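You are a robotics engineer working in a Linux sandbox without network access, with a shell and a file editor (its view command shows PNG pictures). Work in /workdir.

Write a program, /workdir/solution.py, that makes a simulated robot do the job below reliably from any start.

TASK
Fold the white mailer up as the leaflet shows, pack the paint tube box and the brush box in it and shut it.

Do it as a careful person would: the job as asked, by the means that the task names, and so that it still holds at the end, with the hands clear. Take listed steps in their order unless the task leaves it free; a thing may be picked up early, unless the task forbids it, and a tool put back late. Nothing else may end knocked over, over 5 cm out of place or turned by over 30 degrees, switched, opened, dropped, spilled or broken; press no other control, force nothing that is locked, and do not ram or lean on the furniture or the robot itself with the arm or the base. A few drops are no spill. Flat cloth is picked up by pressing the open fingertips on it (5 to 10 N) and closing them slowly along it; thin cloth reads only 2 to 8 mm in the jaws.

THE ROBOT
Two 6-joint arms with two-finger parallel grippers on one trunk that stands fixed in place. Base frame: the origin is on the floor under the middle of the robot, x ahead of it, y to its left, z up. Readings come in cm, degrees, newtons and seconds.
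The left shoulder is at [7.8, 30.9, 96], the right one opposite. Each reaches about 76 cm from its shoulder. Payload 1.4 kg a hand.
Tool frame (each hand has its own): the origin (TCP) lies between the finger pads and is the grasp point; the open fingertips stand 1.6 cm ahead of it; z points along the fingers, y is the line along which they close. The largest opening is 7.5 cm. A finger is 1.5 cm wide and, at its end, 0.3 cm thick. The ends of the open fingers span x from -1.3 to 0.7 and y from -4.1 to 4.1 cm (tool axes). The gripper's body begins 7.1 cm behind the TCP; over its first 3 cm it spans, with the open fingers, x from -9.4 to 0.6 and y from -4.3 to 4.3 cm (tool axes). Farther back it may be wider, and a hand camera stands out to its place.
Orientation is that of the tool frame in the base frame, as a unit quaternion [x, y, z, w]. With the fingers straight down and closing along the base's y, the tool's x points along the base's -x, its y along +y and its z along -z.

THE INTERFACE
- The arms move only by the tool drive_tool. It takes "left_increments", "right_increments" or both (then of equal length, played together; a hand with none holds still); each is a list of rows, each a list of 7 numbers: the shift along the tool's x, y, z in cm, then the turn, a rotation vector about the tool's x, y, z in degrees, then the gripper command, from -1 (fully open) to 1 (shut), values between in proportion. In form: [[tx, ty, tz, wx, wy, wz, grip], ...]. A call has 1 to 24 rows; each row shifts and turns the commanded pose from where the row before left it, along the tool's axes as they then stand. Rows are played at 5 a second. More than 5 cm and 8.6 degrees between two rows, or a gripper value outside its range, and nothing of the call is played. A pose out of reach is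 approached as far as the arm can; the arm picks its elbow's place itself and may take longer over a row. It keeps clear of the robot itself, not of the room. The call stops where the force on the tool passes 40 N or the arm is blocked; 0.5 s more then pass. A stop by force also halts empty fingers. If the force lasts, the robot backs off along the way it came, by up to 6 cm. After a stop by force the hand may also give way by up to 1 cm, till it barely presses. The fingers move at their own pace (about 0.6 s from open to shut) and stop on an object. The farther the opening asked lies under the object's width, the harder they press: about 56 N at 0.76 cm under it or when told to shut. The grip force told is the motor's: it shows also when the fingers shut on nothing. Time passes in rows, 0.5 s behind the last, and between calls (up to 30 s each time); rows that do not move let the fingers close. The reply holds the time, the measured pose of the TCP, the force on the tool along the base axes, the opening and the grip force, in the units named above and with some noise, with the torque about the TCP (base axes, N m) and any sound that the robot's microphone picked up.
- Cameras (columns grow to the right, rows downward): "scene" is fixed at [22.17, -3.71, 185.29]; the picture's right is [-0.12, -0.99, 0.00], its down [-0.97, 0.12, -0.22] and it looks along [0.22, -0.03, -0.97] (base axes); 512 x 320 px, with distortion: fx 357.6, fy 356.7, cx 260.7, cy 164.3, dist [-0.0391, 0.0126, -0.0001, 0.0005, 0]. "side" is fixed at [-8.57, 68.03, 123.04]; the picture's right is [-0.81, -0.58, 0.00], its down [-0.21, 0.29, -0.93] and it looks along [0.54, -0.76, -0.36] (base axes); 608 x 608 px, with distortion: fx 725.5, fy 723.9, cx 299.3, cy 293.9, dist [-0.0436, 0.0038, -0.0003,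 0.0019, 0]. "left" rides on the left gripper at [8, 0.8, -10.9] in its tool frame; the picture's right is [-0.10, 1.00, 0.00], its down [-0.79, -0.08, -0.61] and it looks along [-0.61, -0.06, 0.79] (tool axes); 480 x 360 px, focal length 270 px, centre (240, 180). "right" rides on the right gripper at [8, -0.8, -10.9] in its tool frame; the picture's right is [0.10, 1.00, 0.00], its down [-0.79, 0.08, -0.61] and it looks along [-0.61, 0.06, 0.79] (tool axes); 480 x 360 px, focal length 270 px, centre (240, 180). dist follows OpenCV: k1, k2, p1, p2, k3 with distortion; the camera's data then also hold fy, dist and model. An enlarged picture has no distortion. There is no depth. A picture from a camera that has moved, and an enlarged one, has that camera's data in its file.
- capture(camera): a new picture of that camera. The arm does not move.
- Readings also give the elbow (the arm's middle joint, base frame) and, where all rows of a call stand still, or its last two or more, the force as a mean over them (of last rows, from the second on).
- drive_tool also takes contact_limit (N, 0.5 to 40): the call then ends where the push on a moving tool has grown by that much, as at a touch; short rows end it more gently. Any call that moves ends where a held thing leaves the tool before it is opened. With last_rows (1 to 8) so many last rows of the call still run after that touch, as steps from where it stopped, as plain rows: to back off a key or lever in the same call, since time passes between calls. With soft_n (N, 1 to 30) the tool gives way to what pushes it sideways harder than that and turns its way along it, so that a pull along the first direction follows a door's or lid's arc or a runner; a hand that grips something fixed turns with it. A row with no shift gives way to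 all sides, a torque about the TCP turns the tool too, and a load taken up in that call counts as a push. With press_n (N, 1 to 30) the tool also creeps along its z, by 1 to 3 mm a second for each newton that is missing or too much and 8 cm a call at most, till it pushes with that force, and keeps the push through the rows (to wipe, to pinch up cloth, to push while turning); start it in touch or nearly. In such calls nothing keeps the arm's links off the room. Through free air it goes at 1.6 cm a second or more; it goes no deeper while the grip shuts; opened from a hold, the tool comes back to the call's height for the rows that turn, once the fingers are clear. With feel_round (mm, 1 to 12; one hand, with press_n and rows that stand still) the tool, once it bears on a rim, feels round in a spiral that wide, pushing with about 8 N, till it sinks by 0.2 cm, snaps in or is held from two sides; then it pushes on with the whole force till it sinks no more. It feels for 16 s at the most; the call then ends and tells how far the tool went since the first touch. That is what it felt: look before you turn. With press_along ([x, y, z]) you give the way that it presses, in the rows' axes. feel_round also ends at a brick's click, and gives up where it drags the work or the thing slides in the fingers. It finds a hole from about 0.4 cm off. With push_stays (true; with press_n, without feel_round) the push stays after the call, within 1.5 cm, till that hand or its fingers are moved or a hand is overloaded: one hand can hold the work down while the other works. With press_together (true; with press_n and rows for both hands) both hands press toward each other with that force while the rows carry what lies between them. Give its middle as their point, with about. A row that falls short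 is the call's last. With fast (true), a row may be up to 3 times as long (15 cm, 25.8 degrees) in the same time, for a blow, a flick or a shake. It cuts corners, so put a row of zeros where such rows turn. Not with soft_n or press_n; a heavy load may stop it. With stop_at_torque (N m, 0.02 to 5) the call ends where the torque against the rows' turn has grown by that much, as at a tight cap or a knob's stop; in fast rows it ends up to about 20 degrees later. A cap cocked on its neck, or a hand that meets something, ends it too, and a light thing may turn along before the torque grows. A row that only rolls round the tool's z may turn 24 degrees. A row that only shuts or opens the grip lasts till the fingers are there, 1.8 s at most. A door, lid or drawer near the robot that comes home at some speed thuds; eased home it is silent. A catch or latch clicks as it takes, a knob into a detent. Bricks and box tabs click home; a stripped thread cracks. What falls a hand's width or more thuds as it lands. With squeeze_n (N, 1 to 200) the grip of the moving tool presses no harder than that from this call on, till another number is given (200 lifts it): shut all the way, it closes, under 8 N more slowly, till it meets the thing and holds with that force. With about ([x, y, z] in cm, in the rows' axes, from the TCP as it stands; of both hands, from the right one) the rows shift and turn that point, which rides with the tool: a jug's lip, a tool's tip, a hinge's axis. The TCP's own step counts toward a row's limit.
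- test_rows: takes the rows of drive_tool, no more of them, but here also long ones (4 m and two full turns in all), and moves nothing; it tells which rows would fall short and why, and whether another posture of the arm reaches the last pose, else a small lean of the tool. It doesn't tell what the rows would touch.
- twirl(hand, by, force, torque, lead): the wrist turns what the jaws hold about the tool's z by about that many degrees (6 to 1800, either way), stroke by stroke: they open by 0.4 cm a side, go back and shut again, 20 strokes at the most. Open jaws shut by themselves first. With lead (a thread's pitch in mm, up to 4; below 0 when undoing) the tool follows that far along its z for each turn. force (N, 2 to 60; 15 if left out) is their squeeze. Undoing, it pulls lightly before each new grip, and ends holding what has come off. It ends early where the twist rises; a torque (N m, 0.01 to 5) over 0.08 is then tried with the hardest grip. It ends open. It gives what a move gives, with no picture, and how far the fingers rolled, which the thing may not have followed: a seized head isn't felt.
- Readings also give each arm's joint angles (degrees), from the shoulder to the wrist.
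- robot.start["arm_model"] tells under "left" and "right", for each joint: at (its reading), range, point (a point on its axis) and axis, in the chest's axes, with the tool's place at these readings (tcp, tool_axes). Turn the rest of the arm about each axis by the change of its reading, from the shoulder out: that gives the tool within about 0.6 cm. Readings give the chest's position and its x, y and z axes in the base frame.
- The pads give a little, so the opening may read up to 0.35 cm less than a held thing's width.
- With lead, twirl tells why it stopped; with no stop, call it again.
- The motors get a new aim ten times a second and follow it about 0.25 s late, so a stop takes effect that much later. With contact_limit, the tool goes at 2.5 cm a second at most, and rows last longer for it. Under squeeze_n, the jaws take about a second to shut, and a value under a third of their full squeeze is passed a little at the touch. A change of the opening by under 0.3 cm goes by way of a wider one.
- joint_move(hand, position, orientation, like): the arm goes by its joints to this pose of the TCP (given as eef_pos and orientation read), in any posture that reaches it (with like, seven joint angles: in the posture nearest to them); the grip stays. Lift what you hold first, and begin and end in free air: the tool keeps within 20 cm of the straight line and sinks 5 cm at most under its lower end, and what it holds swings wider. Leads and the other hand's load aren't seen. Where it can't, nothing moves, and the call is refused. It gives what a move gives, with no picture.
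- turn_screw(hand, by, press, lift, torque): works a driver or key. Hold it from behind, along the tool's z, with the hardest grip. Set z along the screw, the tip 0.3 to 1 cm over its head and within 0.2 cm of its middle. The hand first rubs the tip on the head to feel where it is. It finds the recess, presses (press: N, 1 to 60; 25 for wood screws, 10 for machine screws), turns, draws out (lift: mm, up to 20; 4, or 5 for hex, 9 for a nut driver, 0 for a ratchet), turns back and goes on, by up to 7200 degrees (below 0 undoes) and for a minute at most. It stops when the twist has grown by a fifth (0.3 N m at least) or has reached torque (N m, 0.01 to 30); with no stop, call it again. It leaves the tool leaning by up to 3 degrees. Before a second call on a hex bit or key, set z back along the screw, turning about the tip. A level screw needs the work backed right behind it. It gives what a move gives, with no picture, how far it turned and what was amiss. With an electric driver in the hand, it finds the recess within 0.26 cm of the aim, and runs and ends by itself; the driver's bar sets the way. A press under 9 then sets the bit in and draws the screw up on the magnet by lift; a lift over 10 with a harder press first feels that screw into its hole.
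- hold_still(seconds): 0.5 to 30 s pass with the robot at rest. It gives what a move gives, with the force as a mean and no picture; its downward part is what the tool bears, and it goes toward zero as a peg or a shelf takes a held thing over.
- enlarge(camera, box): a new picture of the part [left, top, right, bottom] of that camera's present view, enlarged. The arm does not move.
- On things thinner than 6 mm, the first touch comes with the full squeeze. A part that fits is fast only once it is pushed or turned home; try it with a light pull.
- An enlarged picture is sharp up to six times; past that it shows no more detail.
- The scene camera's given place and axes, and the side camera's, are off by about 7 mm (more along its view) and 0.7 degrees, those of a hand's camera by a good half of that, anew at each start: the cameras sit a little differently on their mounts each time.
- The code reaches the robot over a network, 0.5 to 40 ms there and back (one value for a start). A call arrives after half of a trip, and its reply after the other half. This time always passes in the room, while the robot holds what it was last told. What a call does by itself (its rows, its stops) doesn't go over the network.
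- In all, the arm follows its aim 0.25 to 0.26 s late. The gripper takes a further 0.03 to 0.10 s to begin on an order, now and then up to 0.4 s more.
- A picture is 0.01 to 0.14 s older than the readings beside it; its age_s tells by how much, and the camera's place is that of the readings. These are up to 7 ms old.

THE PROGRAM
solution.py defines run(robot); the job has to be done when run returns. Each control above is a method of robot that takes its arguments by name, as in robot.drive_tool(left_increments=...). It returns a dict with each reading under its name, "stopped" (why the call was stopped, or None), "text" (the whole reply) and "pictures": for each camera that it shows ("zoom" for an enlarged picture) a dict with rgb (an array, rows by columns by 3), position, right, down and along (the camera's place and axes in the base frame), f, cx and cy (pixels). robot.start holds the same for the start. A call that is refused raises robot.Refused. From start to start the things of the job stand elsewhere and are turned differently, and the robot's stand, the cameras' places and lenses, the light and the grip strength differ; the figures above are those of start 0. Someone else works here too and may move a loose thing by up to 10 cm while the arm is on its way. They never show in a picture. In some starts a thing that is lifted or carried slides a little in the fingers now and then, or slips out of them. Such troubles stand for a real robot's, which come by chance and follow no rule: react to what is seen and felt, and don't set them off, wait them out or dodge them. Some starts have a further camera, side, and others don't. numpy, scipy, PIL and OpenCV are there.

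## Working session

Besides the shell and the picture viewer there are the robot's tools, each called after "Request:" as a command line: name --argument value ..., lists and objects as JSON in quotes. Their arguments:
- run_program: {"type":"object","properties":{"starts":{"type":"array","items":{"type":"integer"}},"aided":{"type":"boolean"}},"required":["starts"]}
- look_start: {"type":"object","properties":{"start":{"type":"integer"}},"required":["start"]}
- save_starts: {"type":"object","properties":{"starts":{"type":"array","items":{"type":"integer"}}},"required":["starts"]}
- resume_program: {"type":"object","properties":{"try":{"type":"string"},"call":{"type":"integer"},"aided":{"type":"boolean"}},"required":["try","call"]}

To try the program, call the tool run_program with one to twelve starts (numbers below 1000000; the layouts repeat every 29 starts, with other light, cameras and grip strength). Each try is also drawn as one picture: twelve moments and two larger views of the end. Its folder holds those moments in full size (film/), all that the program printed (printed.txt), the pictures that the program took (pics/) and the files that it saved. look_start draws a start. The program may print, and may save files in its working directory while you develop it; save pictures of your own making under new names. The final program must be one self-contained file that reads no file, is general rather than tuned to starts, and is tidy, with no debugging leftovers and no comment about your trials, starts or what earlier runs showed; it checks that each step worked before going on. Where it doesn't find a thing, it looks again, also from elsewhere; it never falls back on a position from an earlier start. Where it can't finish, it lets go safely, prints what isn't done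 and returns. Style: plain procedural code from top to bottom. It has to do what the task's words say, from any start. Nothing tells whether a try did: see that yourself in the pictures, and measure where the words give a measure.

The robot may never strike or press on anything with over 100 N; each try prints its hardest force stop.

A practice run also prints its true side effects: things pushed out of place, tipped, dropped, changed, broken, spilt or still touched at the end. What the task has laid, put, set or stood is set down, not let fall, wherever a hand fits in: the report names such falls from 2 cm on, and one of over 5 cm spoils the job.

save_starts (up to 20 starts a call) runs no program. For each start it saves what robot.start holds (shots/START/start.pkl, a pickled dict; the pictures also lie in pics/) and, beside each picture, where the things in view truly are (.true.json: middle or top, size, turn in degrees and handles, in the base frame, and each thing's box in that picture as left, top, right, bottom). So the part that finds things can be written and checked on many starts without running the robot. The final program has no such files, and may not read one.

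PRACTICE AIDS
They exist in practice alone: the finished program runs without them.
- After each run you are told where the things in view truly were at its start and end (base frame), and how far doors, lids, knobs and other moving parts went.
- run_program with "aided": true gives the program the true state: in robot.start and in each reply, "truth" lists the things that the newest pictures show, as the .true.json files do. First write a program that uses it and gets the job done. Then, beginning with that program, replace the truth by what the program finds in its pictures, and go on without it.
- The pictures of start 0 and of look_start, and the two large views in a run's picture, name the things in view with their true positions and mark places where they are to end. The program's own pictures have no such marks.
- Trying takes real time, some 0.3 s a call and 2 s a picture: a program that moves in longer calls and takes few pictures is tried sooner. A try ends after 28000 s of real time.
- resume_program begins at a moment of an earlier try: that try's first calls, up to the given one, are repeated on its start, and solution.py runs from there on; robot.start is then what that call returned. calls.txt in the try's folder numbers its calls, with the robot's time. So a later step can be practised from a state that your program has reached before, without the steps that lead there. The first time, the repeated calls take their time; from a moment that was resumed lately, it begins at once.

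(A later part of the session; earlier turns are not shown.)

Request:
run_program --starts '[0,2,7,9,11,13]' --aided true

```text
start 0: the program crashed; ended at 422 s after 246 calls; force stops 0; side effects: mailer front is still touched; mailer lid is still touched; picture: runs/047_start0/film.png
truly, at the start (base frame, cm): white mailer middle [41.1, -4.9, 74.1], turned -91.0 degrees; paint tube box middle [55.9, -25.3, 76.0], turned -133.0 degrees; white mailer inside top [41.5, -4.9, 74.3], turned -91.0 degrees; brush box middle [56.6, 11.4, 75.5], turned -61.0 degrees; white mailer right inner wall middle [40.9, -21.2, 74.1], turned to 0.0 degrees (shut 90.0, open 0.0); white mailer left inner wall middle [41.3, 11.4, 74.1], turned to -0.0 degrees (shut 90.0, open 0.0); white mailer left wall top middle [41.2, 8.7, 74.1], turned to -0.0 degrees (shut 90.0, open 0.0); white mailer right wall top middle [40.9, -18.5, 74.1], turned to -0.0 degrees (shut 90.0, open 0.0)
truly, at the end (base frame, cm): white mailer middle [33.4, -0.1, 74.3], turned -39.0 degrees; paint tube box middle [32.4, -2.7, 76.4], turned -39.0 degrees; white mailer inside top [33.7, 0.2, 74.5], turned -39.0 degrees; brush box middle [33.7, 0.3, 76.0], turned -40.0 degrees; white mailer lid middle [33.9, 1.8, 83.2], turned to 23.5 degrees (shut 90.0, open 0.0); white mailer front wall middle [30.3, -3.6, 76.4], turned to 87.7 degrees (shut 90.0, open 0.0); white mailer back wall middle [35.8, 3.2, 77.1], turned to 91.6 degrees (shut 90.0, open 0.0); white mailer right front ear middle [37.7, -7.2, 77.2], turned to 89.3 degrees (shut 90.0, open 0.0); white mailer right lid wing middle [38.3, -3.7, 83.0], turned to 103.2 degrees (shut 90.0, open 0.0); white mailer tuck flap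 middle [31.5, -0.3, 88.7], turned to -0.6 degrees (shut 90.0, open 0.0); white mailer right inner wall middle [39.0, -5.0, 77.6], turned to 90.9 degrees (shut 90.0, open 0.0); white mailer right wall top middle [39.0, -5.2, 80.0], turned to 88.3 degrees (shut 90.0, open 0.0); white mailer right outer wall middle [39.6, -5.4, 77.6], turned to 89.4 degrees (shut 90.0, open 0.0); white mailer right back ear middle [40.9, -3.3, 77.5], turned to 89.3 degrees (shut 90.0, open 0.0); white mailer left lid wing middle [26.8, 7.0, 82.2], turned to 14.7 degrees (shut 90.0, open 0.0); white mailer left wall top middle [26.6, 4.9, 78.4], turned to 89.1 degrees (shut 90.0, open 0.0)
truly, parts that move: white mailer right inner wall turns from 90 (shut) to 0 (open) degrees: 0 at the start, 0 to 111.5 on the way, 90.9 at the end; white mailer left inner wall turns from 90 (shut) to 0 (open) degrees: -0 at the start, -0.1 to 111.3 on the way, 90.1 at the end; white mailer left wall top turns from 90 (shut) to 0 (open) degrees: -0 at the start, -0.1 to 92 on the way, 89.1 at the end; white mailer right wall top turns from 90 (shut) to 0 (open) degrees: -0 at the start, -0 to 92.7 on the way, 88.3 at the end; white mailer right front ear turns from 90 (shut) to 0 (open) degrees: -0 at the start, -9.9 to 172.1 on the way, 89.3 at the end; white mailer right outer wall turns from 90 (shut) to 0 (open) degrees: -0 at the start, -0.2 to 89.9 on the way, 89.4 at the end; white mailer front wall turns from 90 (shut) to 0 (open) degrees: 0 at the start, 0 to 146.3 on the way, 87.7 at the end; white mailer left front ear turns from 90 (shut) to 0 (open) degrees: -0 at the start, -22.7 to 172 on the way, 89.2 at the end
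p=88 @39.4 0.2 74.1 y-1 t0
[('paint tube box', array([-2.2, -0.8,  2.3]), 90), ('brush box', array([0.9, 0. , 1.8]), 90)]
198 lid l tip [4.4 5.6 6.1] err [-0.3  0.2 -0.3] F [-1  1  7] g 0.2
201 lid back=87 front=83 Lbe=89 Lfe=89 Lin=93 Lout=89 Ltop=86 lid=3 Rtop=88 @39.3 0.2 74.1 y-1 t0
204 pinched r tip [ 6.2 -2.2 11.9] err [ 1.6 -0.2  0.9] F [ 1 -1  1] g 0.0
205 tuck back=87 Lbe=89 Lfe=89 Lin=93 Lout=89 Ltop=86 lid=3 Rbe=89 Rtop=88 tuck flap=9 @39.0 0.2 74.1 y-2 t0
207 tuck back=87 Lbe=89 Lfe=89 Lin=93 Lout=89 Ltop=86 lid=3 Rbe=89 Rtop=88 tuck flap=10 @38.9 0.2 74.1 y-2 t0
211 tuck back=88 front=82 Lbe=89 Lfe=89 Lin=93 Lout=89 Ltop=86 Rbe=89 tuck flap=8 @38.4 0.0 74.2 y-2 t0
215 pinched r tip [ 4.7 -5.5  7.6] err [ 0.1 -0.5 -0.3] F [-1 -2  0] g 0.41
220 wing back=88 Lbe=89 Ltop=86 Rbe=89 Rfe=89 Rin=91 Rwing=172 Rout=89 Rtop=88 tuck flap=8 @38.4 0.3 74.1 y-3 t0
223 pinched l tip [5.5 5.9 7.7] err [ 0.9  0.9 -0.2] F [0 3 0] g 0.01
228 wings Lbe=89 Lin=93 Lwing=20 Lout=89 Ltop=86 Rbe=89 Rfe=89 Rin=91 Rwing=104 Rout=89 Rtop=88 @36.4 0.5 74.1 y16 t0
233 half back=92 front=83 Lwing=20 Ltop=86 lid=13 Rbe=89 Rfe=89 Rin=91 Rwing=103 Rout=89 Rtop=88 tuck flap=8 @34.6 0.5 74.1 y34 t0
236 closing back=92 front=88 Lwing=20 Ltop=86 lid=26 Rbe=89 Rfe=89 Rin=91 Rwing=103 Rout=89 Rtop=88 tuck flap=8 @33.5 0.0 74.2 y43 t1
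239 closing back=92 front=88 Lwing=17 Ltop=88 lid=30 Rbe=89 Rfe=89 Rin=91 Rwing=103 Rout=89 Rtop=88 tuck flap=8 @33.4 0.0 74.2 y43 t0
242 closing back=92 front=88 Lwing=13 Ltop=89 lid=35 Rbe=89 Rfe=89 Rin=91 Rwing=103 Rout=89 Rtop=88 @33.4 0.0 74.1 y43 t0
245 closed back=92 front=88 Lin=90 Lwing=10 Ltop=89 lid=37 Rfe=89 Rin=91 Rwing=103 Rout=89 Rtop=88 tuck flap=-8 @33.4 -0.1 74.1 y44 t0
245 closed l tip [0.7 0.3 7.9] err [ 2.6 -1.7  2.5] F [ 5  1 10] g 0.02
246 TEXT ['stopped in row 7 (left hand): the arm was blocked; the commanded pose is now the measured one']
Traceback (most recent call last):
  File "solution.py", line 560, in run
    f(); checkpoint(f.__name__)
    ~^^
  File "solution.py", line 540, in close
    go(**{A:pusher(s,92,[0,0,-12])},n=4,hold=3); look('pressed',*HANDS)
    ~~^^^^^^^^^^^^^^^^^^^^^^^^^^^^^^^^^^^^^^^^^
  File "solution.py", line 82, in go
    assert S.get('may_stop')
           ~~~~~^^^^^^^^^^^^
AssertionError

start 2: the program crashed; ended at 250 s after 141 calls; force stops 1, the hardest at 40 N; side effects: mailer lid is still touched; mailer flap is still touched; picture: runs/047_start2/film.png
truly, at the start (base frame, cm): white mailer middle [48.6, 7.9, 74.1], turned -111.0 degrees; paint tube box middle [59.6, -8.8, 76.0], turned -159.0 degrees; white mailer inside top [48.9, 7.8, 74.3], turned -111.0 degrees; brush box middle [48.8, 35.7, 75.5], turned -42.0 degrees; white mailer left front ear middle [45.8, 19.5, 74.1], turned to -0.0 degrees (shut 90.0, open 0.0); white mailer front wall middle [42.2, 10.3, 74.1], turned to 0.0 degrees (shut 90.0, open 0.0); white mailer left outer wall middle [52.4, 18.0, 74.1], turned to -0.0 degrees (shut 90.0, open 0.0); white mailer left wall top middle [53.4, 20.6, 74.1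], turned to -0.0 degrees (shut 90.0, open 0.0); white mailer left inner wall middle [54.3, 23.2, 74.1], turned to 0.0 degrees (shut 90.0, open 0.0); white mailer right front ear middle [38.8, 1.1, 74.1], turned to -0.0 degrees (shut 90.0, open 0.0); white mailer left back ear middle [58.3, 14.8, 74.1], turned to 0.0 degrees (shut 90.0, open 0.0); white mailer right outer wall middle [44.7, -2.2, 74.1], turned to -0.0 degrees (shut 90.0, open 0.0); white mailer back wall middle [55.0, 5.5, 74.1], turned to -0.0 degrees (shut 90.0, open 0.0); white mailer right wall top middle [43.8, -4.8, 74.1], turned to -0.0 degrees (shut 90.0, open 0.0); white mailer right inner wall middle [42.8, -7.3, 74.1], turned to -0.0 degrees (shut 90.0, open 0.0); white mailer right back ear middle [51.3, -3.6, 74.1], turned to 0.0 degrees (shut 90.0, open 0.0)
truly, at the end (base frame, cm): white mailer middle [42.2, -10.7, 74.2], turned -102.0 degrees; paint tube box middle [54.4, -35.8, 76.0], turned -179.0 degrees; white mailer inside top [42.6, -10.8, 74.3], turned -102.0 degrees; brush box middle [54.0, 41.5, 75.5], turned 0.0 degrees; white mailer left front ear middle [41.1, -2.3, 76.6], turned to 89.3 degrees (shut 90.0, open 0.0); white mailer left outer wall middle [43.9, -2.6, 76.7], turned to 89.4 degrees (shut 90.0, open 0.0); white mailer left inner wall middle [43.7, -3.2, 76.8], turned to 97.2 degrees (shut 90.0, open 0.0); white mailer left wall top middle [43.8, -2.9, 79.2], turned to 81.8 degrees (shut 90.0, open 0.0); white mailer tuck flap middle [46.5, -11.7, 89.7], turned to -0.7 degrees (shut 90.0, open 0.0); white mailer lid middle [46.5, -11.6, 83.3], turned to 1.4 degrees (shut 90.0, open 0.0); white mailer left back ear middle [46.3, -3.4, 76.5], turned to 89.3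 degrees (shut 90.0, open 0.0); white mailer right lid wing middle [44.7, -20.4, 83.3], turned to 0.3 degrees (shut 90.0, open 0.0); white mailer front wall middle [37.6, -9.8, 76.6], turned to 84.4 degrees (shut 90.0, open 0.0); white mailer left lid wing middle [48.3, -2.9, 83.4], turned to 1.4 degrees (shut 90.0, open 0.0); white mailer back wall middle [46.5, -11.6, 76.7], turned to 88.8 degrees (shut 90.0, open 0.0); white mailer right back ear middle [44.6, -21.3, 76.5], turned to -1.0 degrees (shut 90.0, open 0.0)
truly, parts that move: white mailer left front ear turns from 90 (shut) to 0 (open) degrees: -0 at the start, -21.3 to 172 on the way, 89.3 at the end; white mailer front wall turns from 90 (shut) to 0 (open) degrees: 0 at the start, 0 to 145.8 on the way, 84.4 at the end; white mailer left outer wall turns from 90 (shut) to 0 (open) degrees: -0 at the start, -0 to 90 on the way, 89.4 at the end; white mailer left wall top turns from 90 (shut) to 0 (open) degrees: -0 at the start, -0.1 to 95.4 on the way, 81.8 at the end; white mailer left inner wall turns from 90 (shut) to 0 (open) degrees: 0 at the start, 0 to 109.3 on the way, 97.2 at the end; white mailer right front ear turns from 90 (shut) to 0 (open) degrees: -0 at the start, -0 to 0.4 on the way, 0.3 at the end; white mailer left back ear turns from 90 (shut) to 0 (open) degrees: 0 at the start, -1.1 to 172 on the way, 89.3 at the end; white mailer right outer wall turns from 90 (shut) to 0 (open) degrees: -0 at the start, -0 to 9.3 on the way, 1.1 at the end
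TEXT SCOOP MISSED
140 TEXT ['heard: click']
141 TEXT ['stopped in row 2 (left hand): the force on the tool passed its limit at 40 N (the readings are from after the stop); the commanded pose is now the measured one']
Traceback (most recent call last):
  File "solution.py", line 560, in run
    f(); checkpoint(f.__name__)
    ~^^
  File "solution.py", line 497, in swap
    go(**{Bk:[roller(-s,7.1,2,0,1.8),roller(-s,7.1,1.8,0,1.8,fwd=48,u=1.3),roller(-s,7.5,1.8,0,.95,grip=1,fwd=48,u=1.3)]},n=3,hold=4,squeeze_n=30)
    ~~^^^^^^^^^^^^^^^^^^^^^^^^^^^^^^^^^^^^^^^^^^^^^^^^^^^^^^^^^^^^^^^^^^^^^^^^^^^^^^^^^^^^^^^^^^^^^^^^^^^^^^^^^^^^^^^^^^^^^^^^^^^^^^^^^^^^^^^^^^^^
  File "solution.py", line 82, in go
    assert S.get('may_stop')
           ~~~~~^^^^^^^^^^^^
AssertionError

start 7: the program crashed; ended at 246 s after 137 calls; force stops 0; side effects: mailer lid is still touched; mailer flap is still touched; mailer left front ear is still touched; picture: runs/047_start7/film.png
truly, at the start (base frame, cm): white mailer middle [28.4, 5.0, 74.1], turned -108.0 degrees; paint tube box middle [43.0, -14.7, 76.0], turned -134.0 degrees; white mailer inside top [28.8, 4.9, 74.3], turned -108.0 degrees; brush box middle [42.1, 26.5, 75.5], turned -48.0 degrees; white mailer left inner wall middle [33.5, 20.5, 74.1], turned to -0.0 degrees (shut 90.0, open 0.0); white mailer left wall top middle [32.7, 17.9, 74.1], turned to -0.0 degrees (shut 90.0, open 0.0); white mailer left outer wall middle [31.8, 15.2, 74.1], turned to -0.0 degrees (shut 90.0, open 0.0); white mailer left front ear middle [25.1, 16.4, 74.1], turned to -0.0 degrees (shut 90.0, open 0.0); white mailer left back ear middle [37.8, 12.2, 74.1], turned to 0.0 degrees (shut 90.0, open 0.0); white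 mailer left lid wing middle [44.1, 9.2, 74.1], turned to 0.0 degrees (shut 90.0, open 0.0); white mailer front wall middle [21.9, 7.1, 74.1], turned to 0.0 degrees (shut 90.0, open 0.0); white mailer back wall middle [34.9, 2.8, 74.1], turned to -0.0 degrees (shut 90.0, open 0.0); white mailer lid middle [41.3, 0.7, 74.1], turned to -0.0 degrees (shut 90.0, open 0.0); white mailer tuck flap middle [47.3, -1.3, 74.1], turned to -0.0 degrees (shut 90.0, open 0.0); white mailer right front ear middle [19.0, -2.3, 74.1], turned to -0.0 degrees (shut 90.0, open 0.0); white mailer right back ear middle [31.7, -6.5, 74.1], turned to 0.0 degrees (shut 90.0, open 0.0)
truly, at the end (base frame, cm): white mailer middle [43.8, 6.1, 78.4], turned -121.0 degrees; paint tube box middle [50.1, -36.1, 76.0], turned 180.0 degrees; white mailer inside top [44.1, 6.0, 78.2], turned -121.0 degrees; brush box middle [50.2, 38.6, 75.5], turned -1.0 degrees; white mailer lid middle [49.2, 2.8, 78.7], turned to 104.5 degrees (shut 90.0, open 0.0); white mailer tuck flap middle [47.9, 3.2, 84.9], turned to -1.0 degrees (shut 90.0, open 0.0); white mailer left lid wing middle [53.8, 10.5, 79.2], turned to 1.1 degrees (shut 90.0, open 0.0); white mailer back wall middle [48.0, 3.8, 74.7], turned to 55.5 degrees (shut 90.0, open 0.0); white mailer front wall middle [43.2, 6.2, 83.7], turned to 81.8 degrees (shut 90.0, open 0.0); white mailer right inner wall middle [35.7, -8.0, 77.8], turned to -0.0 degrees (shut 90.0, open 0.0); white mailer left back ear middle [53.0, 12.3, 75.2], turned to -0.7 degrees (shut 90.0, open 0.0); white mailer left front ear middle [48.2, 14.6, 84.1], turned to 0.3 degrees (shut 90.0, open 0.0); white mailer left outer wall middle [49.4, 15.3, 79.0], turned to 0.8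 degrees (shut 90.0, open 0.0); white mailer right wall top middle [37.0, -5.6, 77.9], turned to 0.1 degrees (shut 90.0, open 0.0); white mailer right outer wall middle [38.3, -3.2, 77.9], turned to 3.4 degrees (shut 90.0, open 0.0); white mailer right front ear middle [40.1, -1.1, 81.8], turned to 93.0 degrees (shut 90.0, open 0.0)
truly, parts that move: white mailer left inner wall turns from 90 (shut) to 0 (open) degrees: -0 at the start, -0 to 30.5 on the way, 13.9 at the end; white mailer left wall top turns from 90 (shut) to 0 (open) degrees: -0 at the start, -0 to 10.2 on the way, 0.9 at the end; white mailer left outer wall turns from 90 (shut) to 0 (open) degrees: -0 at the start, -2.2 to 5 on the way, 0.8 at the end; white mailer left front ear turns from 90 (shut) to 0 (open) degrees: -0 at the start, -8.2 to 0.5 on the way, 0.3 at the end; white mailer left back ear turns from 90 (shut) to 0 (open) degrees: 0 at the start, -14.4 to 0.1 on the way, -0.7 at the end; white mailer left lid wing turns from 90 (shut) to 0 (open) degrees: 0 at the start, 0 to 1.6 on the way, 1.1 at the end; white mailer front wall turns from 90 (shut) to 0 (open) degrees: 0 at the start, 0 to 140.5 on the way, 81.8 at the end; white mailer back wall turns from 90 (shut) to 0 (open) degrees: -0 at the start, -0 to 143.1 on the way, 55.5 at the end
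39 TEXT ["left hand out of reach, approached as far as the arm can: row 3 (row 3: the arm would meet the robot's body; short by 1.2 cm and 3.0 degrees)"]
MARGIN right -13.917105418021265 [ 16.8  43.3 117.7  -6.4  52.8 131.9]
113 TEXT ['right hand out of reach, approached as far as the arm can: row 12 (row 12: joint 6 at its end (1 is at the shoulder); short by 0.5 cm and 7.0 degrees)']
MARGIN right -24.042406505812295 [ 26.1  43.7 117.7 -12.5  56.8 142. ]
114 TEXT ['right hand out of reach, approached as far as the arm can: row 3 (row 3: joint 6 at its end (1 is at the shoulder); short by 0.7 cm and 0.0 degrees)']
MARGIN right -23.835264005577557 [ 25.3  44.5 115.9 -11.   56.5 141.2]
MARGIN right -23.475830193960576 [ 13.2  31.3 127.3  -1.5  51.4 127.7]
MARGIN left -21.853355020377563 [  13.1   78.    12.9  109.5   35.4 -100.1]
MARGIN right -3.1339839630070827 [ 11.   36.4 154.1 -56.2  57.9  51.6]
120 TEXT ['left hand out of reach, approached as far as the arm can: row 14 (row 14: joint 4 at its end (1 is at the shoulder); short by 0.9 cm and 5.0 degrees)']
MARGIN left -0.47100442682985033 [  12.4   49.8   69.5   68.5   34.2 -101.9]
MARGIN left 0.9869804579923596 [  15.    62.7   45.7   86.7   35.3 -110.8]
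Traceback (most recent call last):
  File "solution.py", line 560, in run
    f(); checkpoint(f.__name__)
    ~^^
  File "solution.py", line 493, in side1
    def side1(): side([lid_at(88,88),lid_at(80,76,z=2.2)],lambda:[lid_at(88,88),hold_down(90,90)])
                 ~~~~^^^^^^^^^^^^^^^^^^^^^^^^^^^^^^^^^^^^^^^^^^^^^^^^^^^^^^^^^^^^^^^^^^^^^^^^^^^^^
  File "solution.py", line 492, in side
    roll(Bk)
    ~~~~^^^^
  File "solution.py", line 486, in roll
    else: look('no click',*HANDS); raise RuntimeError('click')
                                   ^^^^^^^^^^^^^^^^^^^^^^^^^^^
RuntimeError: click

start 9: the program ran to its end; ended at 437 s after 257 calls; force stops 0; side effects: none; picture: runs/047_start9/film.png
truly, at the start (base frame, cm): white mailer middle [42.7, 1.8, 74.1], turned -82.0 degrees; paint tube box middle [52.6, -16.9, 76.0], turned -124.0 degrees; white mailer inside top [43.1, 1.9, 74.3], turned -82.0 degrees; brush box middle [59.4, 22.3, 75.5], turned -30.0 degrees; white mailer left inner wall middle [40.4, 18.0, 74.1], turned to -0.0 degrees (shut 90.0, open 0.0); white mailer right inner wall middle [45.0, -14.3, 74.1], turned to 0.0 degrees (shut 90.0, open 0.0); white mailer left wall top middle [40.8, 15.3, 74.1], turned to -0.0 degrees (shut 90.0, open 0.0); white mailer right front ear middle [37.4, -8.8, 74.1], turned to -0.0 degrees (shut 90.0, open 0.0); white mailer right wall top middle [44.6, -11.6, 74.1], turned to -0.0 degrees (shut 90.0, open 0.0); white mailer left front ear middle [34.7, 10.7, 74.1], turned to -0.0 degrees (shut 90.0, open 0.0); white mailer left outer wall middle [41.2, 12.5, 74.1], turned to -0.0 degrees (shut 90.0, open 0.0)
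truly, at the end (base frame, cm): white mailer middle [30.1, 0.1, 74.1], turned -38.0 degrees; paint tube box middle [29.2, -1.5, 76.3], turned -39.0 degrees; white mailer inside top [30.4, 0.4, 74.3], turned -38.0 degrees; brush box middle [31.1, 1.4, 75.8], turned -39.0 degrees; white mailer left lid wing middle [25.1, 8.2, 83.2], turned to 1.4 degrees (shut 90.0, open 0.0); white mailer tuck flap middle [31.3, 1.6, 89.3], turned to 7.7 degrees (shut 90.0, open 0.0); white mailer lid middle [32.2, 2.8, 83.2], turned to 9.9 degrees (shut 90.0, open 0.0); white mailer right wall top middle [36.5, -4.8, 79.1], turned to 81.9 degrees (shut 90.0, open 0.0); white mailer right front ear middle [34.9, -6.7, 76.4], turned to 89.3 degrees (shut 90.0, open 0.0); white mailer front wall middle [27.5, -3.3, 76.6], turned to 91.6 degrees (shut 90.0, open 0.0); white mailer left wall top middle [23.8, 5.0, 79.1], turned to 80.0 degrees (shut 90.0, open 0.0); white mailer right lid wing middle [39.0, -2.9, 83.1], turned to 13.5 degrees (shut 90.0, open 0.0); white mailer left back ear middle [25.3, 7.0, 76.4], turned to 89.4 degrees (shut 90.0, open 0.0); white mailer back wall middle [32.8, 3.6, 76.6], turned to 91.6 degrees (shut 90.0, open 0.0); white mailer right inner wall middle [36.2, -4.5, 76.8], turned to 97.2 degrees (shut 90.0, open 0.0); white mailer right outer wall middle [36.7, -5.0, 76.6], turned to 89.5 degrees (shut 90.0, open 0.0)
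truly, parts that move: white mailer left inner wall turns from 90 (shut) to 0 (open) degrees: -0 at the start, -0.1 to 112.1 on the way, 99 at the end; white mailer right inner wall turns from 90 (shut) to 0 (open) degrees: 0 at the start, 0 to 111.4 on the way, 97.2 at the end; white mailer left wall top turns from 90 (shut) to 0 (open) degrees: -0 at the start, -0.1 to 93.5 on the way, 80 at the end; white mailer right front ear turns from 90 (shut) to 0 (open) degrees: -0 at the start, -12.2 to 172.1 on the way, 89.3 at the end; white mailer right wall top turns from 90 (shut) to 0 (open) degrees: -0 at the start, -0 to 95.1 on the way, 81.9 at the end; white mailer left front ear turns from 90 (shut) to 0 (open) degrees: -0 at the start, -26.4 to 172 on the way, 89.3 at the end; white mailer left outer wall turns from 90 (shut) to 0 (open) degrees: -0 at the start, -0 to 90.5 on the way, 89.5 at the end; white mailer right outer wall turns from 90 (shut) to 0 (open) degrees: -0 at the start, -0.7 to 90 on the way, 89.5 at the end
iedl back=84 front=84 Lbe=89 Lfe=89 Lin=99 Lout=89 Ltop=80 Rin=99 Rtop=80 @39.9 0.2 74.1 y0 t0
184 set l tip [1.  0.  1.2] err [-0.2  0.   0.1] F [-1  1  3] g 1.13
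190 carriedr back=84 front=84 Lin=99 Ltop=80 Rfe=89 Rin=99 Rout=89 Rtop=80 @39.9 0.1 74.1 y0 t0
192 set r tip [-1.8 -0.2  2.1] err [-0.2 -0.2 -0. ] F [0 0 5] g 1.19
197 packed Lbe=89 Lfe=89 Lin=99 Lout=89 Ltop=80 Rbe=89 Rfe=89 Rin=99 Rout=89 Rtop=80 @39.9 0.1 74.1 y0 t0
[('paint tube box', array([-1.9, -0.1,  2.3]), 90), ('brush box', array([1. , 0.3, 1.8]), 90)]
199 lid l tip [4.9 5.5 6.1] err [-0.   0.1 -0.3] F [0 0 6] g 0.23
202 lid back=84 front=84 Lbe=89 Lfe=89 Lin=99 Lout=89 Ltop=80 lid=5 Rtop=80 @39.9 0.2 74.1 y0 t0
205 pinched r tip [ 6.1 -2.  11.9] err [1.4 0.  1. ] F [0 0 2] g 0.0
206 tuck back=85 Lbe=89 Lfe=89 Lin=99 Lout=89 Ltop=80 lid=6 Rbe=89 Rtop=80 tuck flap=8 @39.6 0.2 74.1 y-2 t0
208 tuck back=85 Lbe=89 Lfe=89 Lin=99 Lout=89 Ltop=80 lid=5 Rbe=89 Rtop=80 tuck flap=8 @39.6 0.2 74.1 y-2 t0
212 tuck back=86 front=84 Lbe=89 Lfe=89 Lin=99 Lout=89 Ltop=80 lid=2 Rbe=89 tuck flap=7 @39.0 0.1 74.2 y-2 t0
216 pinched r tip [ 5.8 -5.9  7.9] err [ 1.  -0.9  0.1] F [ 1 -2  0] g 0.03
221 wing back=86 Lbe=89 Lout=89 Ltop=80 Rbe=89 Rfe=89 Rin=99 Rwing=19 Rout=89 Rtop=80 @38.1 0.7 74.1 y-5 t0
224 pinched l tip [5.2 5.1 7.7] err [ 0.2  0.1 -0.1] F [-1  0  0] g 0.0
229 wings Lbe=89 Lin=99 Lout=89 Ltop=80 Rbe=89 Rfe=89 Rin=99 Rwing=19 Rout=89 Rtop=80 @35.0 0.6 74.1 y3 t0
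234 half back=92 front=84 Ltop=80 lid=22 Rbe=89 Rfe=89 Rin=98 Rwing=17 Rout=90 Rtop=81 tuck flap=7 @34.8 0.6 74.5 y4 t4
237 closing back=92 front=87 Ltop=80 lid=20 Rbe=89 Rfe=89 Rin=98 Rwing=16 Rout=90 Rtop=81 tuck flap=7 @33.3 1.0 74.1 y15 t0
240 closing back=92 front=88 Lbe=89 Ltop=80 lid=21 Rbe=89 Rfe=89 Rin=98 Rout=90 Rtop=81 tuck flap=7 @33.1 0.8 74.1 y18 t0
243 closing back=92 front=88 Lbe=89 Lin=99 Ltop=80 lid=23 Rfe=89 Rin=98 Rout=90 Rtop=81 tuck flap=8 @32.9 0.8 74.1 y18 t0
246 closed back=92 front=88 Lbe=89 Lin=99 Lwing=3 Ltop=80 lid=24 Rfe=89 Rin=98 Rout=90 Rtop=81 tuck flap=7 @32.9 0.7 74.1 y18 t0
246 closed l tip [1.  1.4 7.7] err [ 2.6 -0.6  2.3] F [-1  6 18] g 0.0
249 pressed back=92 front=92 Lbe=89 Lin=99 Lout=90 Ltop=80 lid=16 Rfe=89 Rin=97 Rout=90 Rtop=82 @30.6 1.1 74.1 y42 t0
253 shut back=92 front=92 Lbe=89 Ltop=80 lid=10 Rfe=89 Rin=97 Rwing=14 Rout=90 Rtop=82 tuck flap=8 @30.1 0.1 74.1 y52 t0
257 end back=92 front=92 Lbe=89 Ltop=80 lid=10 Rfe=89 Rin=97 Rwing=14 Rout=90 Rtop=82 tuck flap=8 @30.1 0.1 74.1 y52 t0

start 11: the program crashed; ended at 72 s after 57 calls; force stops 0; side effects: mailer is still touched; mailer lid is still touched; mailer flap is still touched; picture: runs/047_start11/film.png
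truly, at the start (base frame, cm): white mailer middle [40.1, 12.0, 74.1], turned -112.0 degrees; paint tube box middle [55.3, -7.1, 76.0], turned -143.0 degrees; white mailer inside top [40.5, 11.9, 74.3], turned -112.0 degrees; brush box middle [61.0, 30.0, 75.5], turned -63.0 degrees; white mailer left front ear middle [37.5, 23.6, 74.1], turned to -0.0 degrees (shut 90.0, open 0.0); white mailer left inner wall middle [46.2, 27.1, 74.1], turned to -0.0 degrees (shut 90.0, open 0.0); white mailer left wall top middle [45.1, 24.6, 74.1], turned to -0.0 degrees (shut 90.0, open 0.0); white mailer right inner wall middle [34.0, -3.1, 74.1], turned to 0.0 degrees (shut 90.0, open 0.0); white mailer left outer wall middle [44.1, 22.0, 74.1], turned to -0.0 degrees (shut 90.0, open 0.0); white mailer front wall middle [33.8, 14.6, 74.1], turned to 0.0 degrees (shut 90.0, open 0.0)
truly, at the end (base frame, cm): white mailer middle [37.6, 1.8, 74.1], turned -91.0 degrees; paint tube box middle [54.6, -35.6, 76.0], turned 180.0 degrees; white mailer inside top [38.0, 1.8, 74.3], turned -91.0 degrees; brush box middle [54.0, 46.0, 75.5], turned 0.0 degrees; white mailer right outer wall middle [37.3, -9.0, 74.2], turned to 0.9 degrees (shut 90.0, open 0.0); white mailer lid middle [41.1, 1.7, 83.2], turned to 6.9 degrees (shut 90.0, open 0.0); white mailer tuck flap middle [40.0, 1.7, 89.5], turned to 2.0 degrees (shut 90.0, open 0.0); white mailer right front ear middle [30.7, -7.9, 74.2], turned to 1.0 degrees (shut 90.0, open 0.0); white mailer left lid wing middle [41.2, 10.7, 83.3], turned to 1.3 degrees (shut 90.0, open 0.0); white mailer right back ear middle [41.6, -8.1, 76.4], turned to 1.0 degrees (shut 90.0, open 0.0); white mailer right wall top middle [37.3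, -11.8, 74.2], turned to -0.1 degrees (shut 90.0, open 0.0); white mailer front wall middle [30.7, 2.0, 74.2], turned to 0.1 degrees (shut 90.0, open 0.0); white mailer right lid wing middle [40.9, -7.2, 83.2], turned to 0.7 degrees (shut 90.0, open 0.0); white mailer back wall middle [41.9, 1.7, 76.6], turned to 92.3 degrees (shut 90.0, open 0.0); white mailer right inner wall middle [37.2, -14.5, 74.3], turned to -0.1 degrees (shut 90.0, open 0.0); white mailer left back ear middle [42.1, 11.6, 76.4], turned to 0.1 degrees (shut 90.0, open 0.0)
truly, parts that move: white mailer left front ear turns from 90 (shut) to 0 (open) degrees: -0 at the start, -0 to -0 on the way, 0 at the end; white mailer left inner wall turns from 90 (shut) to 0 (open) degrees: -0 at the start, -0 to 30 on the way, 14.1 at the end; white mailer left wall top turns from 90 (shut) to 0 (open) degrees: -0 at the start, -0 to 10.5 on the way, 1.3 at the end; white mailer right inner wall turns from 90 (shut) to 0 (open) degrees: 0 at the start, -0.1 to 0 on the way, -0.1 at the end; white mailer left outer wall turns from 90 (shut) to 0 (open) degrees: -0 at the start, -1.4 to 5.4 on the way, 0.9 at the end; white mailer front wall turns from 90 (shut) to 0 (open) degrees: 0 at the start, -0.6 to 0.1 on the way, 0.1 at the end; white mailer right front ear turns from 90 (shut) to 0 (open) degrees: -0 at the start, -0 to 1.1 on the way, 1 at the end; white mailer right wall top turns from 90 (shut) to 0 (open) degrees: -0 at the start, -0.1 to -0 on the way, -0.1 at the end
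Traceback (most recent call last):
  File "solution.py", line 560, in run
    f(); checkpoint(f.__name__)
    ~^^
  File "solution.py", line 420, in lid_up
    assert jaws(A)>.1 or S.get('dry')
           ^^^^^^^^^^^^^^^^^^^^^^^^^^
AssertionError

start 13: the program crashed; ended at 236 s after 132 calls; force stops 0; side effects: mailer lid is still touched; mailer flap is still touched; picture: runs/047_start13/film.png
truly, at the start (base frame, cm): white mailer middle [43.4, -4.2, 74.1], turned -83.0 degrees; paint tube box middle [49.8, -25.2, 76.0], turned -166.0 degrees; white mailer inside top [43.8, -4.1, 74.3], turned -83.0 degrees; brush box middle [56.5, 20.3, 75.5], turned -8.0 degrees; white mailer left inner wall middle [41.4, 12.0, 74.1], turned to -0.0 degrees (shut 90.0, open 0.0); white mailer right inner wall middle [45.5, -20.3, 74.1], turned to 0.0 degrees (shut 90.0, open 0.0); white mailer left wall top middle [41.7, 9.3, 74.1], turned to -0.0 degrees (shut 90.0, open 0.0); white mailer right wall top middle [45.1, -17.6, 74.1], turned to -0.0 degrees (shut 90.0, open 0.0); measuring jug middle [67.0, 65.0, 98.2], turned 100.0 degrees; white mailer right front ear middle [38.0, -14.8, 74.1], turned to -0.0 degrees (shut 90.0, open 0.0)
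truly, at the end (base frame, cm): white mailer middle [40.9, -9.7, 74.2], turned -98.0 degrees; paint tube box middle [53.9, -35.7, 76.0], turned -180.0 degrees; white mailer inside top [41.3, -9.7, 74.3], turned -98.0 degrees; brush box middle [54.7, 35.0, 75.5], turned 0.0 degrees; white mailer left front ear middle [37.7, 0.6, 76.5], turned to 17.7 degrees (shut 90.0, open 0.0); white mailer left back ear middle [44.5, -2.0, 76.4], turned to 87.5 degrees (shut 90.0, open 0.0); white mailer lid middle [45.2, -10.3, 83.3], turned to -2.2 degrees (shut 90.0, open 0.0); white mailer left outer wall middle [42.4, 1.0, 74.2], turned to 0.0 degrees (shut 90.0, open 0.0); white mailer tuck flap middle [45.3, -10.3, 89.6], turned to -0.6 degrees (shut 90.0, open 0.0); white mailer left wall top middle [42.8, 3.7, 74.4], turned to 34.9 degrees (shut 90.0, open 0.0); white mailer right lid wing middle [44.0, -19.1, 83.3], turned to 1.1 degrees (shut 90.0, open 0.0); white mailer left inner wall middle [43.1, 5.9, 75.9], turned to -0.6 degrees (shut 90.0, open 0.0); white mailer left lid wing middle [46.4, -1.4, 83.3], turned to -0.2 degrees (shut 90.0, open 0.0); white mailer front wall middle [35.8, -9.0, 76.4], turned to 70.6 degrees (shut 90.0, open 0.0); white mailer back wall middle [45.2, -10.3, 76.6], turned to 91.7 degrees (shut 90.0, open 0.0); white mailer right back ear middle [43.9, -20.0, 76.4], turned to -1.0 degrees (shut 90.0, open 0.0)
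truly, parts that move: white mailer left inner wall turns from 90 (shut) to 0 (open) degrees: -0 at the start, -0.6 to 5.7 on the way, -0.6 at the end; white mailer right inner wall turns from 90 (shut) to 0 (open) degrees: 0 at the start, 0 to 28 on the way, 13.1 at the end; white mailer left wall top turns from 90 (shut) to 0 (open) degrees: -0 at the start, -0.1 to 35.2 on the way, 34.9 at the end; white mailer right wall top turns from 90 (shut) to 0 (open) degrees: -0 at the start, -0 to 11.2 on the way, 1.1 at the end; white mailer right front ear turns from 90 (shut) to 0 (open) degrees: -0 at the start, -0 to 0.1 on the way, 0.1 at the end; white mailer right outer wall turns from 90 (shut) to 0 (open) degrees: -0 at the start, -0.2 to 5.1 on the way, 1.1 at the end; white mailer front wall turns from 90 (shut) to 0 (open) degrees: 0 at the start, 0 to 146.7 on the way, 70.6 at the end; white mailer left front ear turns from 90 (shut) to 0 (open) degrees: -0 at the start, -23.7 to 23.7 on the way, 17.7 at the end
Traceback (most recent call last):
  File "solution.py", line 560, in run
    f(); checkpoint(f.__name__)
    ~^^
  File "solution.py", line 493, in side1
    def side1(): side([lid_at(88,88),lid_at(80,76,z=2.2)],lambda:[lid_at(88,88),hold_down(90,90)])
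                 ~~~~^^^^^^^^^^^^^^^^^^^^^^^^^^^^^^^^^^^^^^^^^^^^^^^^^^^^^^^^^^^^^^^^^^^^^^^^^^^^^
  File "solution.py", line 492, in side
    roll(Bk)
    ~~~~^^^^
  File "solution.py", line 486, in roll
    else: look('no click',*HANDS); raise RuntimeError('click')
                                   ^^^^^^^^^^^^^^^^^^^^^^^^^^^
RuntimeError: click
```

```bash
cd /workdir; ls; ls src tools runs | head -120; wc -l src/*.py
```

```text
__pycache__
b.sh
mk.py
p.sh
pics
runs
shots
solution.py
src
start0
tools
v
runs:
001_start0
003_start0
004_start0
005_start0
006_start0
007_start0
008_start0
009_start0
010_start0
010_start5
011_start0
012_start0
013_start0
014_start0
015_start0
016_start0
017_start0
018_start0
019_start0
020_start0
021_start0
022_start0
023_start0
024_start0
025_start0
026_start0
027_start0
028_start0
029_start0
030_start0
031_start0
032_start0
033_start0
034_start0
035_start0
036_start0
037_start0
038_start0
039_start0
040_start0
041_start0
042_start0
043_start0
044_start0
044_start29
045_start0
045_start29
046_start0
046_start29
047_start0
047_start11
047_start13
047_start2
047_start7
047_start9

src:
aid.py
dev.py
e1.py
e2.py
e3.py
e4.py
e5.py
kin.py
lib0.py
lib1.py
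s1.py
s2.py
s3.py
vis0.py

tools:
an1.py
an2.py
c1.py
c2.py
dev.py
dry.py
geo.py
leaf.json
lf.py
mont.py
ortho.py
top.py
   36 src/aid.py
   18 src/dev.py
   27 src/e1.py
   23 src/e2.py
   17 src/e3.py
   28 src/e4.py
   18 src/e5.py
   23 src/kin.py
  105 src/lib0.py
  156 src/lib1.py
   73 src/s1.py
  155 src/s2.py
  199 src/s3.py
  124 src/vis0.py
 1002 total
```

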